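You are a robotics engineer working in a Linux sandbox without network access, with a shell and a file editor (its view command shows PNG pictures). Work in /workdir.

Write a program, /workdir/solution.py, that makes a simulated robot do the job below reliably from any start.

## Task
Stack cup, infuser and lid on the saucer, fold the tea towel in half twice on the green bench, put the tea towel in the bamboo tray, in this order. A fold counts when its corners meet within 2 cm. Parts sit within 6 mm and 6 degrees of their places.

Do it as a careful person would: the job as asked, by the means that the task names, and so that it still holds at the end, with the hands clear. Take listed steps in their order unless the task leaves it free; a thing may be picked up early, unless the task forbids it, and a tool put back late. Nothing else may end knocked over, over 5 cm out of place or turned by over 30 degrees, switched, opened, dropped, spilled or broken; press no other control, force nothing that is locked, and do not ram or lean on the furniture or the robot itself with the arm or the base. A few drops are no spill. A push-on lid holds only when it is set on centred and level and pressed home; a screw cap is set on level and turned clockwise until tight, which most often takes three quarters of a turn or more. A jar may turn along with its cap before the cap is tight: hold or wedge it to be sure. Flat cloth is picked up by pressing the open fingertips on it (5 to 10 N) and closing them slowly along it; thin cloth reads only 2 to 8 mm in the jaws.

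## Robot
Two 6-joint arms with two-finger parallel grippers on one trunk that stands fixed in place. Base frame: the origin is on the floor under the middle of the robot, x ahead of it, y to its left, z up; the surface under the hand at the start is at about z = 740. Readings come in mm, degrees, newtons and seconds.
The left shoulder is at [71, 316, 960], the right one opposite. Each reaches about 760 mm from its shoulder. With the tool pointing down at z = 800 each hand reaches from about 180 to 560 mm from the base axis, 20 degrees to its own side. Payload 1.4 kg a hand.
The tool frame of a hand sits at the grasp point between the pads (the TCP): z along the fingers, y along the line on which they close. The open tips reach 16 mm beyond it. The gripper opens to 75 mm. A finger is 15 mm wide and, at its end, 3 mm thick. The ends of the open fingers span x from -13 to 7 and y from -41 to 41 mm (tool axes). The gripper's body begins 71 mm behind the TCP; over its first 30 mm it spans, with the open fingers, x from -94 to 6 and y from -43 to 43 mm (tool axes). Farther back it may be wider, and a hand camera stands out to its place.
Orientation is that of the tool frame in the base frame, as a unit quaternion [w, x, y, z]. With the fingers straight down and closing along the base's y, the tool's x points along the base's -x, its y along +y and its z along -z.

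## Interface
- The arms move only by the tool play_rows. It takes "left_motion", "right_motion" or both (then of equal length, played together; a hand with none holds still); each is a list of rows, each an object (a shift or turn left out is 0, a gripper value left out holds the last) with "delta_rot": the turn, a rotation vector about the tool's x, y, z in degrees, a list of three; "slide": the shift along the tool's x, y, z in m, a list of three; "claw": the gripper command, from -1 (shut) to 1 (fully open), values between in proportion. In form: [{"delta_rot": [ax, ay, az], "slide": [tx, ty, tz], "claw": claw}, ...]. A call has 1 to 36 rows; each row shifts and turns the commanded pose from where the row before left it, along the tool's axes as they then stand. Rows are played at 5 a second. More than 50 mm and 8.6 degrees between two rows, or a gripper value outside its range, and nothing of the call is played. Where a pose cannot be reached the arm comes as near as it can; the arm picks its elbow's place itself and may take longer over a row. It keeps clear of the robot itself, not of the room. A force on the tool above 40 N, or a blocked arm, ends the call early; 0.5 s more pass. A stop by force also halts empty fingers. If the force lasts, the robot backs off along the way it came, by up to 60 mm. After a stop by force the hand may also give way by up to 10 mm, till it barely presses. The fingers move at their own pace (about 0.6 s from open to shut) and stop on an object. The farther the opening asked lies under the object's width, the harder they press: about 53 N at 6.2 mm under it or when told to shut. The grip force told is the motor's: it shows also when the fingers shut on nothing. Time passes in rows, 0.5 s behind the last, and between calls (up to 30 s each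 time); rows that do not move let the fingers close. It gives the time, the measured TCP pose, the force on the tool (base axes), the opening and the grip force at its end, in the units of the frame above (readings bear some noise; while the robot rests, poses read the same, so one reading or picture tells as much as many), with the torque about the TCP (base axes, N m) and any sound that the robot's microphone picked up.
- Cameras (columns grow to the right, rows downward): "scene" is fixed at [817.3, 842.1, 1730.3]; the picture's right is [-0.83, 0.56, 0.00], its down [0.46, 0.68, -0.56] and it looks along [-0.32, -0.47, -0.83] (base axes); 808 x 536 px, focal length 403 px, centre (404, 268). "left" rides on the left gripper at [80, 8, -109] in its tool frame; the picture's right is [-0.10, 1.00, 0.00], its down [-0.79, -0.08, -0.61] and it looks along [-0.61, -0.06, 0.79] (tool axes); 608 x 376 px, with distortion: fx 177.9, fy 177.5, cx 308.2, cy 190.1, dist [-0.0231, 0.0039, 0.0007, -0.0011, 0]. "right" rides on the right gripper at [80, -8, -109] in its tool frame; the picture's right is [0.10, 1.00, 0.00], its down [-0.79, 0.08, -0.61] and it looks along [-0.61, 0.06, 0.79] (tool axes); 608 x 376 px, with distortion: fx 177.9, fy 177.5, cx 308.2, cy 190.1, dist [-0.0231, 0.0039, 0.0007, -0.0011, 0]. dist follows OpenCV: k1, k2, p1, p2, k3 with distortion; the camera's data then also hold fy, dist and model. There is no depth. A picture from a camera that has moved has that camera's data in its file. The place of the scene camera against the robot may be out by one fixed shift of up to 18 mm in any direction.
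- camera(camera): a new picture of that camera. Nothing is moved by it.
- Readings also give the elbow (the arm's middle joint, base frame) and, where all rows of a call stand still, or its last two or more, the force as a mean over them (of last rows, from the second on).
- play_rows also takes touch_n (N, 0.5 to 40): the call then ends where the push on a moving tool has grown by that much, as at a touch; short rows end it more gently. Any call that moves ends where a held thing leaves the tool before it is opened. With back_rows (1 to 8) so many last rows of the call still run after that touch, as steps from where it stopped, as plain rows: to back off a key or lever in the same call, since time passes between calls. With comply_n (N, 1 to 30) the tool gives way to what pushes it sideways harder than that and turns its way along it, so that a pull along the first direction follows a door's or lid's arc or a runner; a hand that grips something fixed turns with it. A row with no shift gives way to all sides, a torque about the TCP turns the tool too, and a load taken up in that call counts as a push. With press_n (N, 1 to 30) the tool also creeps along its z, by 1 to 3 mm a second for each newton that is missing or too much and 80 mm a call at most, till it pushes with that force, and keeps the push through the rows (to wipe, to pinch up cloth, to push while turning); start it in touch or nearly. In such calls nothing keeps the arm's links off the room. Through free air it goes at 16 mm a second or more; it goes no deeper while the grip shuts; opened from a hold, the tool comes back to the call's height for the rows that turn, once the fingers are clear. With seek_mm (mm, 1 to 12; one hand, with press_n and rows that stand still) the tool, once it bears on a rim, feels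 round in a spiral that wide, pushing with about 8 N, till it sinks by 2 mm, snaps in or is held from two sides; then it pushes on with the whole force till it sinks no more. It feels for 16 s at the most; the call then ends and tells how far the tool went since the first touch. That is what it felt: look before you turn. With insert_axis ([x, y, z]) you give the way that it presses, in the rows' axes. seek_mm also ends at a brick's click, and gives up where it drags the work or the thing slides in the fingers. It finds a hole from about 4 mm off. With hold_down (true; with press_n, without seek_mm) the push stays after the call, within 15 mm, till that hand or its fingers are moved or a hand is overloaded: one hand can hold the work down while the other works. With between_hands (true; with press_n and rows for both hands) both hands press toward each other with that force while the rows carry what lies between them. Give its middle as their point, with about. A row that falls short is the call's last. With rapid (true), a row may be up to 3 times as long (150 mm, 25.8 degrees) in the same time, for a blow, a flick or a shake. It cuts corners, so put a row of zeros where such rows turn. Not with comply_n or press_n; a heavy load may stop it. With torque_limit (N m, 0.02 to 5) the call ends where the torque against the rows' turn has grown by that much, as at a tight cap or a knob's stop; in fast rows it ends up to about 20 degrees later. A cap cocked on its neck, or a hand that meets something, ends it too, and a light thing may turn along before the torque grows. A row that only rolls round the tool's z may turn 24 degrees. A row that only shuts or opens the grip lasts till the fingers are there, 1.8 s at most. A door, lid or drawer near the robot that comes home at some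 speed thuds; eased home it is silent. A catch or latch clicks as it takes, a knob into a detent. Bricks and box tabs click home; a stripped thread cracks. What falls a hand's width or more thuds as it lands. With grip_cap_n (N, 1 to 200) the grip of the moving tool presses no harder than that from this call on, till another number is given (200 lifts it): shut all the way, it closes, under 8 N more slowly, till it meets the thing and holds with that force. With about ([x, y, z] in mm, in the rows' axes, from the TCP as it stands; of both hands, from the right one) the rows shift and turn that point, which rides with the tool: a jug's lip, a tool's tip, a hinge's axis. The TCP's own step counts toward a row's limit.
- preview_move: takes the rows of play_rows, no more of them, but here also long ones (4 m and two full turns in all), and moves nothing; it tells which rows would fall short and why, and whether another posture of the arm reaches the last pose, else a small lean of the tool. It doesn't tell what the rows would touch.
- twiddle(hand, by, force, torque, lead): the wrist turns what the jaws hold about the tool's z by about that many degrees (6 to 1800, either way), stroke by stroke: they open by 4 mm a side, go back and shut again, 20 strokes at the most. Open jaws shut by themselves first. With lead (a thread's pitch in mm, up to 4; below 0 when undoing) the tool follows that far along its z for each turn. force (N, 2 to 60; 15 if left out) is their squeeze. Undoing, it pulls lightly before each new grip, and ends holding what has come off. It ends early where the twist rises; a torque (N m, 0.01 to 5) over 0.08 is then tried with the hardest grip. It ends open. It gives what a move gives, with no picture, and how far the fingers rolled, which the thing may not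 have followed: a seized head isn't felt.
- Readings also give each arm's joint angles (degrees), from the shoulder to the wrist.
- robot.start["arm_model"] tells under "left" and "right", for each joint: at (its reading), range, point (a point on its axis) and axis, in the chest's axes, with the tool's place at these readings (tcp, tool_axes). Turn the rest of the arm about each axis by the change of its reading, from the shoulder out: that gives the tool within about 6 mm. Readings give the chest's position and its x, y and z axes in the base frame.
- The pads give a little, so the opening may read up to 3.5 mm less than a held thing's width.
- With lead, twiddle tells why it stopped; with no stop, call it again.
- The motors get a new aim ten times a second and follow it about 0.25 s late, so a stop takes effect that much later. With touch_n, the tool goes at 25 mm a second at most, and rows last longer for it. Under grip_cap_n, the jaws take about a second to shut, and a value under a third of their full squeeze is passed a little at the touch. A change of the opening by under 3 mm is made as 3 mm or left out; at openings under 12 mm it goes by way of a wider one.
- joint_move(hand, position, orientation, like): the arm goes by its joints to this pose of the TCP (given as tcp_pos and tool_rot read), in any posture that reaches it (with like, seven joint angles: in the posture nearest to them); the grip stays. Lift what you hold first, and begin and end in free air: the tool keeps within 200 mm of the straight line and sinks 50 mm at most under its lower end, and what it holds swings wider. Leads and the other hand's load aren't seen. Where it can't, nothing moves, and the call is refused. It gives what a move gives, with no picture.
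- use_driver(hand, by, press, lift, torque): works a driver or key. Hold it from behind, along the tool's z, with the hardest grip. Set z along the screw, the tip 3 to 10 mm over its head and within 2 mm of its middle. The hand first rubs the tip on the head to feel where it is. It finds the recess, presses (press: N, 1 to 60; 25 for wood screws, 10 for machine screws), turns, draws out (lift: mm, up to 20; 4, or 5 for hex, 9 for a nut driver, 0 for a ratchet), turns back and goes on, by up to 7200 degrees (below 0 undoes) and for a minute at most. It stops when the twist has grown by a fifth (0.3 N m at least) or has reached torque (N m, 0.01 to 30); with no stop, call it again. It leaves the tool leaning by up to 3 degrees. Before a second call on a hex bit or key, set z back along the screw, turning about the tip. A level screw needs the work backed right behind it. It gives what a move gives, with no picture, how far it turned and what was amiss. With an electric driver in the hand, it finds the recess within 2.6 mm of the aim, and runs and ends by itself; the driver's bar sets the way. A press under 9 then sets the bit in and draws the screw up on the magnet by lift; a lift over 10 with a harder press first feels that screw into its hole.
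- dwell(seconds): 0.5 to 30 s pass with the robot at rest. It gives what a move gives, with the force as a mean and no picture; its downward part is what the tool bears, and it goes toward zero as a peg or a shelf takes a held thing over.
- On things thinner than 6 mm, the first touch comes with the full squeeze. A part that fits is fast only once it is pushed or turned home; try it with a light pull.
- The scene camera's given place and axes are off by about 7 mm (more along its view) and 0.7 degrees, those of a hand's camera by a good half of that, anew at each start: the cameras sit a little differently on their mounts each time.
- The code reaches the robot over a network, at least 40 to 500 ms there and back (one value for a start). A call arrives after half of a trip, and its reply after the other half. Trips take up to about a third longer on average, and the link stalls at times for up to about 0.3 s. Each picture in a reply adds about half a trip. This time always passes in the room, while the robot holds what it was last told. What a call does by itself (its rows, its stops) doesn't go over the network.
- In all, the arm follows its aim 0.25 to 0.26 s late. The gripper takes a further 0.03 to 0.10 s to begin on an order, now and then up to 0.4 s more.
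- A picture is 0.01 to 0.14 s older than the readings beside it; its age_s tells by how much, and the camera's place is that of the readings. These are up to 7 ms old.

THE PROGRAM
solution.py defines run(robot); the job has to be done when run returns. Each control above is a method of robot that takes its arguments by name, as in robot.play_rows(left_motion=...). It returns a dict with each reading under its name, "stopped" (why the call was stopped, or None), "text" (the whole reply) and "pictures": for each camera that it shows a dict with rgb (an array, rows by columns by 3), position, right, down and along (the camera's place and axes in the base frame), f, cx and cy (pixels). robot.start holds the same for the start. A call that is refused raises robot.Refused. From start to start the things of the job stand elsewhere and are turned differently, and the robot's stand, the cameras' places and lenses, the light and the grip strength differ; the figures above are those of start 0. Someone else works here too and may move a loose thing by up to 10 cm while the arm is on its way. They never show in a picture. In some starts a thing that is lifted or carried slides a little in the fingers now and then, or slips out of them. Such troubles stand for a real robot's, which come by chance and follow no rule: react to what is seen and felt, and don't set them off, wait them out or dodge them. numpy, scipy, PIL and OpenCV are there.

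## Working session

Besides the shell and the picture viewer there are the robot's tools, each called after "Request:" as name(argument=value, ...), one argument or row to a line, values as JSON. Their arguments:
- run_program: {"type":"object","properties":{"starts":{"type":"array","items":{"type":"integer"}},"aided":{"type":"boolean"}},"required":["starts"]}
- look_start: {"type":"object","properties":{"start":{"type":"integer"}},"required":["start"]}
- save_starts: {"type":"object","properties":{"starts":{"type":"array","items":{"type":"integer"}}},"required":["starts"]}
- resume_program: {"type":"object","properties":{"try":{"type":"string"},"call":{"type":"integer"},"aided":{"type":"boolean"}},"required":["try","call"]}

Start 0 reads:
t: 0.0
left_tcp_pos: [174.4, 531.9, 1024.8]
left_tool_rot: [-0.002, -0.002, 1.0, 0.005]
left_wrist_force: [-0.1, -0.5, -0.7]
left_moment: [0.0, 0.04, 0.0]
left_width: 74.9
left_grasp_force: 0.0
left_joint angles: [-55.4, 2.3, 0.0, 92.1, 85.2, 90.5, -55.2]
left_elbow: [76.9, 325.2, 1224.0]
right_tcp_pos: [274.0, 15.8, 957.9]
right_tool_rot: [0.003, -0.002, 1.0, 0.001]
right_wrist_force: [-0.7, 0.3, -0.2]
right_moment: [-0.01, 0.02, 0.01]
right_width: 74.9
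right_grasp_force: 0.1
right_joint angles: [50.9, 30.7, 0.0, 70.5, 78.6, 90.2, 50.6]
right_elbow: [157.1, -180.1, 1187.0]
chest position: [0.1, 0.1, 959.9]
chest axes: [[1.0, -0.0004, 0.0], [0.0004, 1.0, 0.0], [0.0, 0.0, 1.0]]
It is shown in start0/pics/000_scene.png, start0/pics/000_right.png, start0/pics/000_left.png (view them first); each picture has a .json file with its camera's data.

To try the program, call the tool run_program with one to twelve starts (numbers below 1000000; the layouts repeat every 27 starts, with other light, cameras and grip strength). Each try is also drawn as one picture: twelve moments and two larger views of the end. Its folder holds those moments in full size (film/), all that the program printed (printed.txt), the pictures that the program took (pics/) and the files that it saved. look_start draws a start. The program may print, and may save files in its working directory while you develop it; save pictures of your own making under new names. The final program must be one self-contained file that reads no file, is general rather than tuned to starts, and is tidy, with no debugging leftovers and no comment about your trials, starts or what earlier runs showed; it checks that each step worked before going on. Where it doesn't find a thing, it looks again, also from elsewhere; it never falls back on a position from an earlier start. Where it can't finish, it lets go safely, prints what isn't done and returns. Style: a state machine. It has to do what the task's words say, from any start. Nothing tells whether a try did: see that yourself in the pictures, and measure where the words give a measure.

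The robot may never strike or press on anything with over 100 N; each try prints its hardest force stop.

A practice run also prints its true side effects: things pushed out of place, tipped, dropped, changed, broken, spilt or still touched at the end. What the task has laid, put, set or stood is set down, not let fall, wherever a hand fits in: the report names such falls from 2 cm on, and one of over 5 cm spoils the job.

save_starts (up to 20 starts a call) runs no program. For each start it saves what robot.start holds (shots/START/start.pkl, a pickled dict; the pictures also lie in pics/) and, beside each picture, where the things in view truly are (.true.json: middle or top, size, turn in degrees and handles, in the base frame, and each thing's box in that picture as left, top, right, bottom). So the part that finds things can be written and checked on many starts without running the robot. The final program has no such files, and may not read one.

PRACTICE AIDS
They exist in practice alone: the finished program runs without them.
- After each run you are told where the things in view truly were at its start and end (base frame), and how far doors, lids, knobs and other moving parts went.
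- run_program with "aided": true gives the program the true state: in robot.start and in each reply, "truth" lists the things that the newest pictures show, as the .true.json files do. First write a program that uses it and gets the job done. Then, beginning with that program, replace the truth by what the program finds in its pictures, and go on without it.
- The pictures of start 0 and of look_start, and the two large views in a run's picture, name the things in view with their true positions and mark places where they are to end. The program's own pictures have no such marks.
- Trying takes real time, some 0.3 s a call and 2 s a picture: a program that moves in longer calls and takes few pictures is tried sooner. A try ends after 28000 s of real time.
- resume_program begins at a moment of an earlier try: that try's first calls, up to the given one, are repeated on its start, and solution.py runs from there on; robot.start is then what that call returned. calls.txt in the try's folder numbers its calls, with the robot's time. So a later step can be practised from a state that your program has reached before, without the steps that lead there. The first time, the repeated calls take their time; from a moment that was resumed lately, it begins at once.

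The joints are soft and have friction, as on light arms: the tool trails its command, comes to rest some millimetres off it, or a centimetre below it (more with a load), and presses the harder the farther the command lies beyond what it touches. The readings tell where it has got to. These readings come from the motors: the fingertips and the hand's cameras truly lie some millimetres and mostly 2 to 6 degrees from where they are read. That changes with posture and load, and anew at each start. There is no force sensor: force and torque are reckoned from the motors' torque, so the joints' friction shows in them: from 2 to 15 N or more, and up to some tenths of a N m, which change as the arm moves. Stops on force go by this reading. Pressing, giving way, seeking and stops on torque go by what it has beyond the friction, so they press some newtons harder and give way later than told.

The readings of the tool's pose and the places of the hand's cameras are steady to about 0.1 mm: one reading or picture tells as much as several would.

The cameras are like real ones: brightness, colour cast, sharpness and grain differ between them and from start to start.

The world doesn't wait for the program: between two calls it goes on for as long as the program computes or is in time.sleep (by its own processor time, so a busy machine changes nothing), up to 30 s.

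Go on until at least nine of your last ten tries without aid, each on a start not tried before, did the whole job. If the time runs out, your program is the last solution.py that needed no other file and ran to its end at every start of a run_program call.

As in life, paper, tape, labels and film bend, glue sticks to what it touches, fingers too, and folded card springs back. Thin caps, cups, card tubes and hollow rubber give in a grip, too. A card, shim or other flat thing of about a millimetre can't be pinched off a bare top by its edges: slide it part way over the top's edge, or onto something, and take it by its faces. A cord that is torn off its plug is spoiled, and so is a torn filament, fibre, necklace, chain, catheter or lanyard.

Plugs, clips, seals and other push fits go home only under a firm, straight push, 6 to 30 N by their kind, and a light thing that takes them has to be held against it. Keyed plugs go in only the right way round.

```bash
cd /workdir; ls -laR . | head -50; cat start0/pics/*.json; nproc; free -g; python3 -V; pip list 2>/dev/null
```

```text
.:
total 16
drwxr-xr-x  4 agent agent 4096 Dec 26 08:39 .
drwxr-xr-x 22 root  root  4096 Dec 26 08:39 ..
drwxr-xr-x  2 agent agent 4096 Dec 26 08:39 pics
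drwxr-xr-x  3 agent agent 4096 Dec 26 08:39 start0

./pics:
total 8
drwxr-xr-x 2 agent agent 4096 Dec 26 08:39 .
drwxr-xr-x 4 agent agent 4096 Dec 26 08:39 ..

./start0:
total 12
drwxr-xr-x 3 agent agent 4096 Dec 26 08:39 .
drwxr-xr-x 4 agent agent 4096 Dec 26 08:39 ..
drwxr-xr-x 2 agent agent 4096 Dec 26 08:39 pics

./start0/pics:
total 1212
drwxr-xr-x 2 agent agent   4096 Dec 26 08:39 .
drwxr-xr-x 3 agent agent   4096 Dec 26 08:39 ..
-rw-r--r-- 1 agent agent    275 Jan  1  1970 000_left.json
-rw-r--r-- 1 agent agent 297220 Jan  1  1970 000_left.png
-rw-r--r-- 1 agent agent    273 Jan  1  1970 000_right.json
-rw-r--r-- 1 agent agent 304936 Jan  1  1970 000_right.png
-rw-r--r-- 1 agent agent    193 Jan  1  1970 000_scene.json
-rw-r--r-- 1 agent agent 611681 Jan  1  1970 000_scene.png
{"position": [93.8, 537.8, 1134.5], "right": [0.0938, 0.9955, 0.0103], "down": [0.7895, -0.0807, 0.6085], "along": [0.6067, -0.0489, -0.7935], "f": 177.9, "cx": 308.2, "cy": 190.1, "fy": 177.5, "dist": [-0.0231, 0.0039, 0.0007, -0.0011, 0], "model": "radial", "age_s": 0.044}{"position": [193.1, 7.6, 1067.3], "right": [-0.1019, 0.9948, 0.0012], "down": [0.7827, 0.0794, 0.6174], "along": [0.6141, 0.0638, -0.7867], "f": 177.9, "cx": 308.2, "cy": 190.1, "fy": 177.5, "dist": [-0.0231, 0.0039, 0.0007, -0.0011, 0], "model": "radial", "age_s": 0.025}{"position": [817.3, 842.1, 1730.3], "right": [-0.8278, 0.561, 0.0], "down": [0.464, 0.6846, -0.5622], "along": [-0.3154, -0.4654, -0.827], "f": 403.1, "cx": 404.0, "cy": 268.0, "age_s": 0.041}2
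               total        used        free      shared  buff/cache   available
Mem:               3           0           3           0           0           3
Swap:              0           0           0
Python 3.13.15
```

View /workdir/start0/pics/000_scene.png

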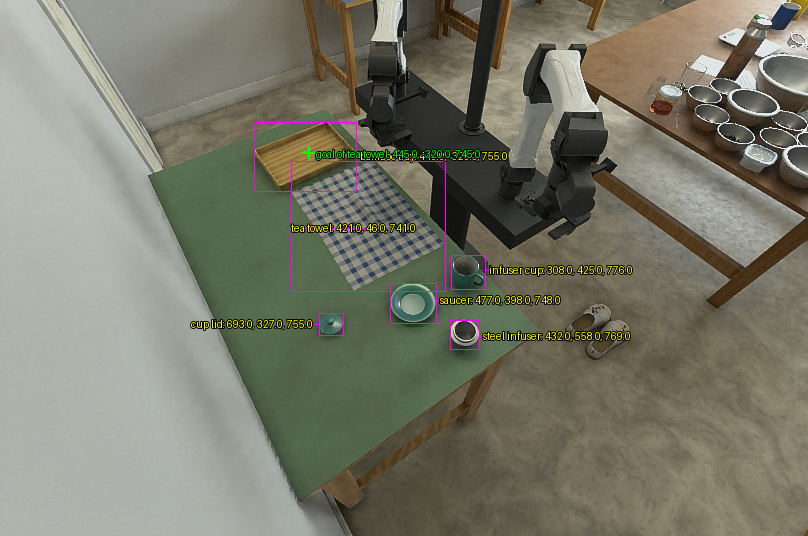

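View /workdir/start0/pics/000_right.png

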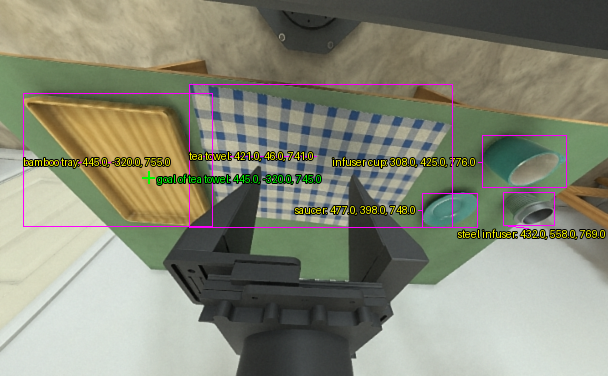

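View /workdir/start0/pics/000_left.png

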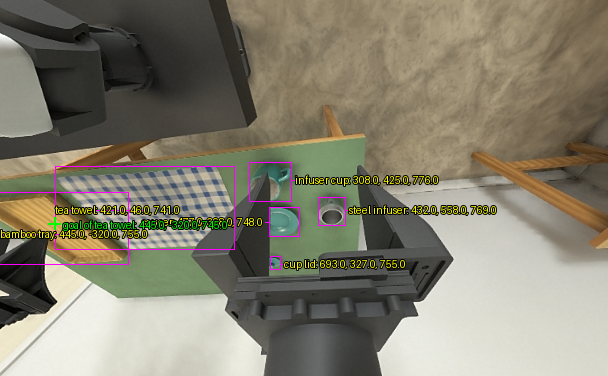

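Request:
save_starts(
  starts=[0,1,2,3,4,5,6,7,8,9,10,11,12,13,14,15,16,17,18,19],
)

```text
shots/0: start.pkl, pics/000_scene.true.json, pics/000_right.true.json, pics/000_left.true.json
shots/1: start.pkl, pics/000_scene.true.json, pics/000_right.true.json, pics/000_left.true.json
shots/2: start.pkl, pics/000_scene.true.json, pics/000_right.true.json, pics/000_left.true.json
shots/3: start.pkl, pics/000_scene.true.json, pics/000_right.true.json, pics/000_left.true.json
shots/4: start.pkl, pics/000_scene.true.json, pics/000_right.true.json, pics/000_left.true.json
shots/5: start.pkl, pics/000_scene.true.json, pics/000_right.true.json, pics/000_left.true.json
shots/6: start.pkl, pics/000_scene.true.json, pics/000_right.true.json, pics/000_left.true.json
shots/7: start.pkl, pics/000_scene.true.json, pics/000_right.true.json, pics/000_left.true.json
shots/8: start.pkl, pics/000_scene.true.json, pics/000_right.true.json, pics/000_left.true.json
shots/9: start.pkl, pics/000_scene.true.json, pics/000_right.true.json, pics/000_left.true.json
shots/10: start.pkl, pics/000_scene.true.json, pics/000_right.true.json, pics/000_left.true.json
shots/11: start.pkl, pics/000_scene.true.json, pics/000_right.true.json, pics/000_left.true.json
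shots/12: start.pkl, pics/000_scene.true.json, pics/000_right.true.json, pics/000_left.true.json
shots/13: start.pkl, pics/000_scene.true.json, pics/000_right.true.json, pics/000_left.true.json
shots/14: start.pkl, pics/000_scene.true.json, pics/000_right.true.json, pics/000_left.true.json
shots/15: start.pkl, pics/000_scene.true.json, pics/000_right.true.json, pics/000_left.true.json
shots/16: start.pkl, pics/000_scene.true.json, pics/000_right.true.json, pics/000_left.true.json
shots/17: start.pkl, pics/000_scene.true.json, pics/000_right.true.json, pics/000_left.true.json
shots/18: start.pkl, pics/000_scene.true.json, pics/000_right.true.json, pics/000_left.true.json
shots/19: start.pkl, pics/000_scene.true.json, pics/000_right.true.json, pics/000_left.true.json
```

```bash
cd /workdir; python3 -c "
import numpy, scipy, cv2, PIL
print(numpy.__version__, scipy.__version__, cv2.__version__, PIL.__version__)"; python3 -c "import matplotlib" ; python3 -c "import sklearn"; python3 -c "import torch"; python3 -c "import mujoco"; which gcc g++
```

```text
2.3.5 1.16.1 4.12.0 12.3.0Traceback (most recent call last):
  File "<string>", line 1, in <module>
    import matplotlib
ModuleNotFoundError: No module named 'matplotlib'
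Traceback (most recent call last):
  File "<string>", line 1, in <module>
    import sklearn
ModuleNotFoundError: No module named 'sklearn'
Traceback (most recent call last):
  File "<string>", line 1, in <module>
    import torch
ModuleNotFoundError: No module named 'torch'
which: no gcc in (/usr/local/sbin:/usr/local/bin:/usr/sbin:/usr/bin:/sbin:/bin)
which: no g++ in (/usr/local/sbin:/usr/local/bin:/usr/sbin:/usr/bin:/sbin:/bin)
```

```bash
cd /workdir; ls shots/0 shots/0/pics; cat shots/0/pics/000_scene.true.json; echo; python3 -c "
import pickle,pprint
d=pickle.load(open('shots/0/start.pkl','rb'))
for k,v in d.items():
    if k=='pictures':
        for c,p in v.items(): print(c,{a:(b if a!='rgb' else b.shape) for a,b in p.items()})
    else: print(k, ':', v)
"
```

```text
shots/0:
pics
start.pkl

shots/0/pics:
000_left.json
000_left.png
000_left.true.json
000_right.json
000_right.png
000_right.true.json
000_scene.json
000_scene.png
000_scene.true.json
{"time_s": 0.0, "things": [{"name": "saucer", "centre": [477.0, 398.0, 748.0], "size": [124.0, 124.0, 17.0], "yaw": -87.0, "tilt": 0, "foot_top_z": [740.0, 757.0], "box": [390, 283, 436, 323]}, {"name": "infuser cup", "centre": [308.0, 425.0, 776.0], "size": [101.0, 71.0, 72.0], "yaw": 109.0, "tilt": 0, "foot_top_z": [740.0, 812.0], "box": [451, 255, 485, 289]}, {"name": "steel infuser", "centre": [432.0, 558.0, 769.0], "size": [72.0, 72.0, 58.0], "yaw": 110.0, "tilt": 0, "foot_top_z": [740.0, 798.0], "box": [450, 320, 479, 349]}, {"name": "cup lid", "centre": [693.0, 327.0, 755.0], "size": [62.0, 62.0, 31.0], "yaw": -67.0, "tilt": 0, "foot_top_z": [740.0, 771.0], "box": [319, 313, 343, 335]}, {"name": "tea towel", "centre": [421.0, 46.0, 741.0], "corners": [[566.0, -190.0, 741.0], [589.0, 267.0, 741.0], [275.0, 281.0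, 743.0], [256.0, -173.0, 741.0]], "top_z": 752.0, "own_corners": [[256.0, -173.0, 741.0], [566.0, -190.0, 741.0], [589.0, 267.0, 741.0], [275.0, 281.0, 743.0]], "lies_open": 0.99, "box": [291, 161, 445, 291]}, {"name": "green bench", "top": [595.0, 50.0, 740.0], "size": [1180.0, 680.0], "yaw": -90.0}, {"name": "linen tray", "top": [445.0, -320.0, 745.0], "size": [213.0, 288.0], "yaw": -90.0}, {"name": "bamboo tray", "centre": [445.0, -320.0, 755.0], "size": [225.0, 300.0, 30.0], "yaw": -90.0, "tilt": 0, "foot_top_z": [740.0, 770.0], "box": [254, 122, 356, 191]}]}
stopped : None
text : t: 0.0
left_tcp_pos: [174.4, 531.9, 1024.8]
left_tool_rot: [-0.002, -0.002, 1.0, 0.005]
left_wrist_force: [-0.1, -0.5, -0.7]
left_moment: [0.0, 0.04, 0.0]
left_width: 74.9
left_grasp_force: 0.0
left_joint angles: [-55.4, 2.3, 0.0, 92.1, 85.2, 90.5, -55.2]
left_elbow: [76.9, 325.2, 1224.0]
right_tcp_pos: [274.0, 15.8, 957.9]
right_tool_rot: [0.003, -0.002, 1.0, 0.001]
right_wrist_force: [-0.7, 0.3, -0.2]
right_moment: [-0.01, 0.02, 0.01]
right_width: 74.9
right_grasp_force: 0.1
right_joint angles: [50.9, 30.7, 0.0, 70.5, 78.6, 90.2, 50.6]
right_elbow: [157.1, -180.1, 1187.0]
chest position: [0.1, 0.1, 959.9]
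chest axes: [[1.0, -0.0004, 0.0], [0.0004, 1.0, 0.0], [0.0, 0.0, 1.0]]
t : 0.0
left_tcp_pos : [174.4, 531.9, 1024.8]
left_tool_rot : [-0.002, -0.002, 1.0, 0.005]
left_wrist_force : [-0.1, -0.5, -0.7]
left_moment : [0.0, 0.04, 0.0]
left_width : 74.9
left_grasp_force : 0.0
left_joint angles : [-55.4, 2.3, 0.0, 92.1, 85.2, 90.5, -55.2]
left_elbow : [76.9, 325.2, 1224.0]
right_tcp_pos : [274.0, 15.8, 957.9]
right_tool_rot : [0.003, -0.002, 1.0, 0.001]
right_wrist_force : [-0.7, 0.3, -0.2]
right_moment : [-0.01, 0.02, 0.01]
right_width : 74.9
right_grasp_force : 0.1
right_joint angles : [50.9, 30.7, 0.0, 70.5, 78.6, 90.2, 50.6]
right_elbow : [157.1, -180.1, 1187.0]
chest position : [0.1, 0.1, 959.9]
chest axes : [[1.0, -0.0004, 0.0], [0.0004, 1.0, 0.0], [0.0, 0.0, 1.0]]
scene {'position': array([ 817.3,  842.1, 1730.3]), 'right': array([-0.8278,  0.561 ,  0.    ]), 'down': array([ 0.464 ,  0.6846, -0.5622]), 'along': array([-0.3154, -0.4654, -0.827 ]), 'f': 403.1, 'cx': 404.0, 'cy': 268.0, 'age_s': 0.041, 'rgb': (536, 808, 3)}
right {'position': array([ 193.1,    7.6, 1067.3]), 'right': array([-0.1019,  0.9948,  0.0012]), 'down': array([0.7827, 0.0794, 0.6174]), 'along': array([ 0.6141,  0.0638, -0.7867]), 'f': 177.9, 'cx': 308.2, 'cy': 190.1, 'fy': 177.5, 'dist': array([-0.0231,  0.0039,  0.0007, -0.0011,  0.    ]), 'model': 'radial', 'age_s': 0.025, 'rgb': (376, 608, 3)}
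left {'position': array([  93.8,  537.8, 1134.5]), 'right': array([0.0938, 0.9955, 0.0103]), 'down': array([ 0.7895, -0.0807,  0.6085]), 'along': array([ 0.6067, -0.0489, -0.7935]), 'f': 177.9, 'cx': 308.2, 'cy': 190.1, 'fy': 177.5, 'dist': array([-0.0231,  0.0039,  0.0007, -0.0011,  0.    ]), 'model': 'radial', 'age_s': 0.044, 'rgb': (376, 608, 3)}
arm_model : {'left': {'at': [-55.41, 2.29, 0.0, 92.1, 85.24, 90.5, -55.18], 'range': [[-148.0, 173.0], [-88.0, 118.0], [0.0, 0.0], [2.0, 175.0], [-88.0, 88.0], [2.0, 178.0], [-118.0, 118.0]], 'point': [[60.0, 300.0, -40.9], [71.4, 316.5, 0.0], [71.4, 316.5, 0.0], [77.4, 325.1, 263.8], [218.7, 530.0, 304.9], [241.3, 562.9, 231.1], [218.8, 530.8, 195.6]], 'axis': [[0.0, 0.0, -1.0], [-0.8232, 0.5677, 0.0], [0.0, 0.0, 0.0], [-0.8232, 0.5677, 0.0], [-0.8232, 0.5677, 0.0], [0.5677, 0.8232, 0.0064], [0.0036, -0.0103, 0.9999]], 'slides': [False, False, False, False, False, False, False], 'tcp': [174.3, 531.9, 64.7], 'tool_axes': [[-1.0, -0.0041, 0.0035], [-0.004, 0.9999, 0.0103], [-0.0036, 0.0103, -0.9999]]}, 'right': {'at': [50.9, 30.67, 0.0, 70.47, 78.55, 90.25, 50.62], 'range': [[-148.0, 173.0], [-88.0, 118.0], [0.0, 0.0], [2.0, 175.0], [-88.0, 88.0], [2.0, 178.0], [-118.0, 118.0]], 'point': [[60.0, -300.0, -40.9], [72.6, -284.5, 0.0], [72.6, -284.5, 0.0], [157.5, -180.0, 227.1], [316.5, 15.6, 238.6], [341.7, 46.5, 164.8], [317.0, 15.9, 129.3]], 'axis': [[0.0, 0.0, 1.0], [-0.776, 0.6307, 0.0], [0.0, 0.0, 0.0], [-0.776, 0.6307, 0.0], [-0.776, 0.6307, 0.0], [-0.6307, -0.776, -0.0053], [0.0067, 0.0014, -1.0]], 'slides': [False, False, False, False, False, False, False], 'tcp': [273.9, 15.9, -2.0], 'tool_axes': [[-1.0, -0.0047, -0.0067], [-0.0047, 1.0, 0.0014], [0.0067, 0.0014, -1.0]]}}
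```

Request:
save_starts(
  starts=[20,21,22,23,24,25,26,27,28,29,30,31,32,33,34,35,36,37,38,39],
)

```text
shots/20: start.pkl, pics/000_scene.true.json, pics/000_right.true.json, pics/000_left.true.json
shots/21: start.pkl, pics/000_scene.true.json, pics/000_right.true.json, pics/000_left.true.json
shots/22: start.pkl, pics/000_scene.true.json, pics/000_right.true.json, pics/000_left.true.json
shots/23: start.pkl, pics/000_scene.true.json, pics/000_right.true.json, pics/000_left.true.json
shots/24: start.pkl, pics/000_scene.true.json, pics/000_right.true.json, pics/000_left.true.json
shots/25: start.pkl, pics/000_scene.true.json, pics/000_right.true.json, pics/000_left.true.json
shots/26: start.pkl, pics/000_scene.true.json, pics/000_right.true.json, pics/000_left.true.json
shots/27: start.pkl, pics/000_scene.true.json, pics/000_right.true.json, pics/000_left.true.json
shots/28: start.pkl, pics/000_scene.true.json, pics/000_right.true.json, pics/000_left.true.json
shots/29: start.pkl, pics/000_scene.true.json, pics/000_right.true.json, pics/000_left.true.json
shots/30: start.pkl, pics/000_scene.true.json, pics/000_right.true.json, pics/000_left.true.json
shots/31: start.pkl, pics/000_scene.true.json, pics/000_right.true.json, pics/000_left.true.json
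shots/32: start.pkl, pics/000_scene.true.json, pics/000_right.true.json, pics/000_left.true.json
shots/33: start.pkl, pics/000_scene.true.json, pics/000_right.true.json, pics/000_left.true.json
shots/34: start.pkl, pics/000_scene.true.json, pics/000_right.true.json, pics/000_left.true.json
shots/35: start.pkl, pics/000_scene.true.json, pics/000_right.true.json, pics/000_left.true.json
shots/36: start.pkl, pics/000_scene.true.json, pics/000_right.true.json, pics/000_left.true.json
shots/37: start.pkl, pics/000_scene.true.json, pics/000_right.true.json, pics/000_left.true.json
shots/38: start.pkl, pics/000_scene.true.json, pics/000_right.true.json, pics/000_left.true.json
shots/39: start.pkl, pics/000_scene.true.json, pics/000_right.true.json, pics/000_left.true.json
```

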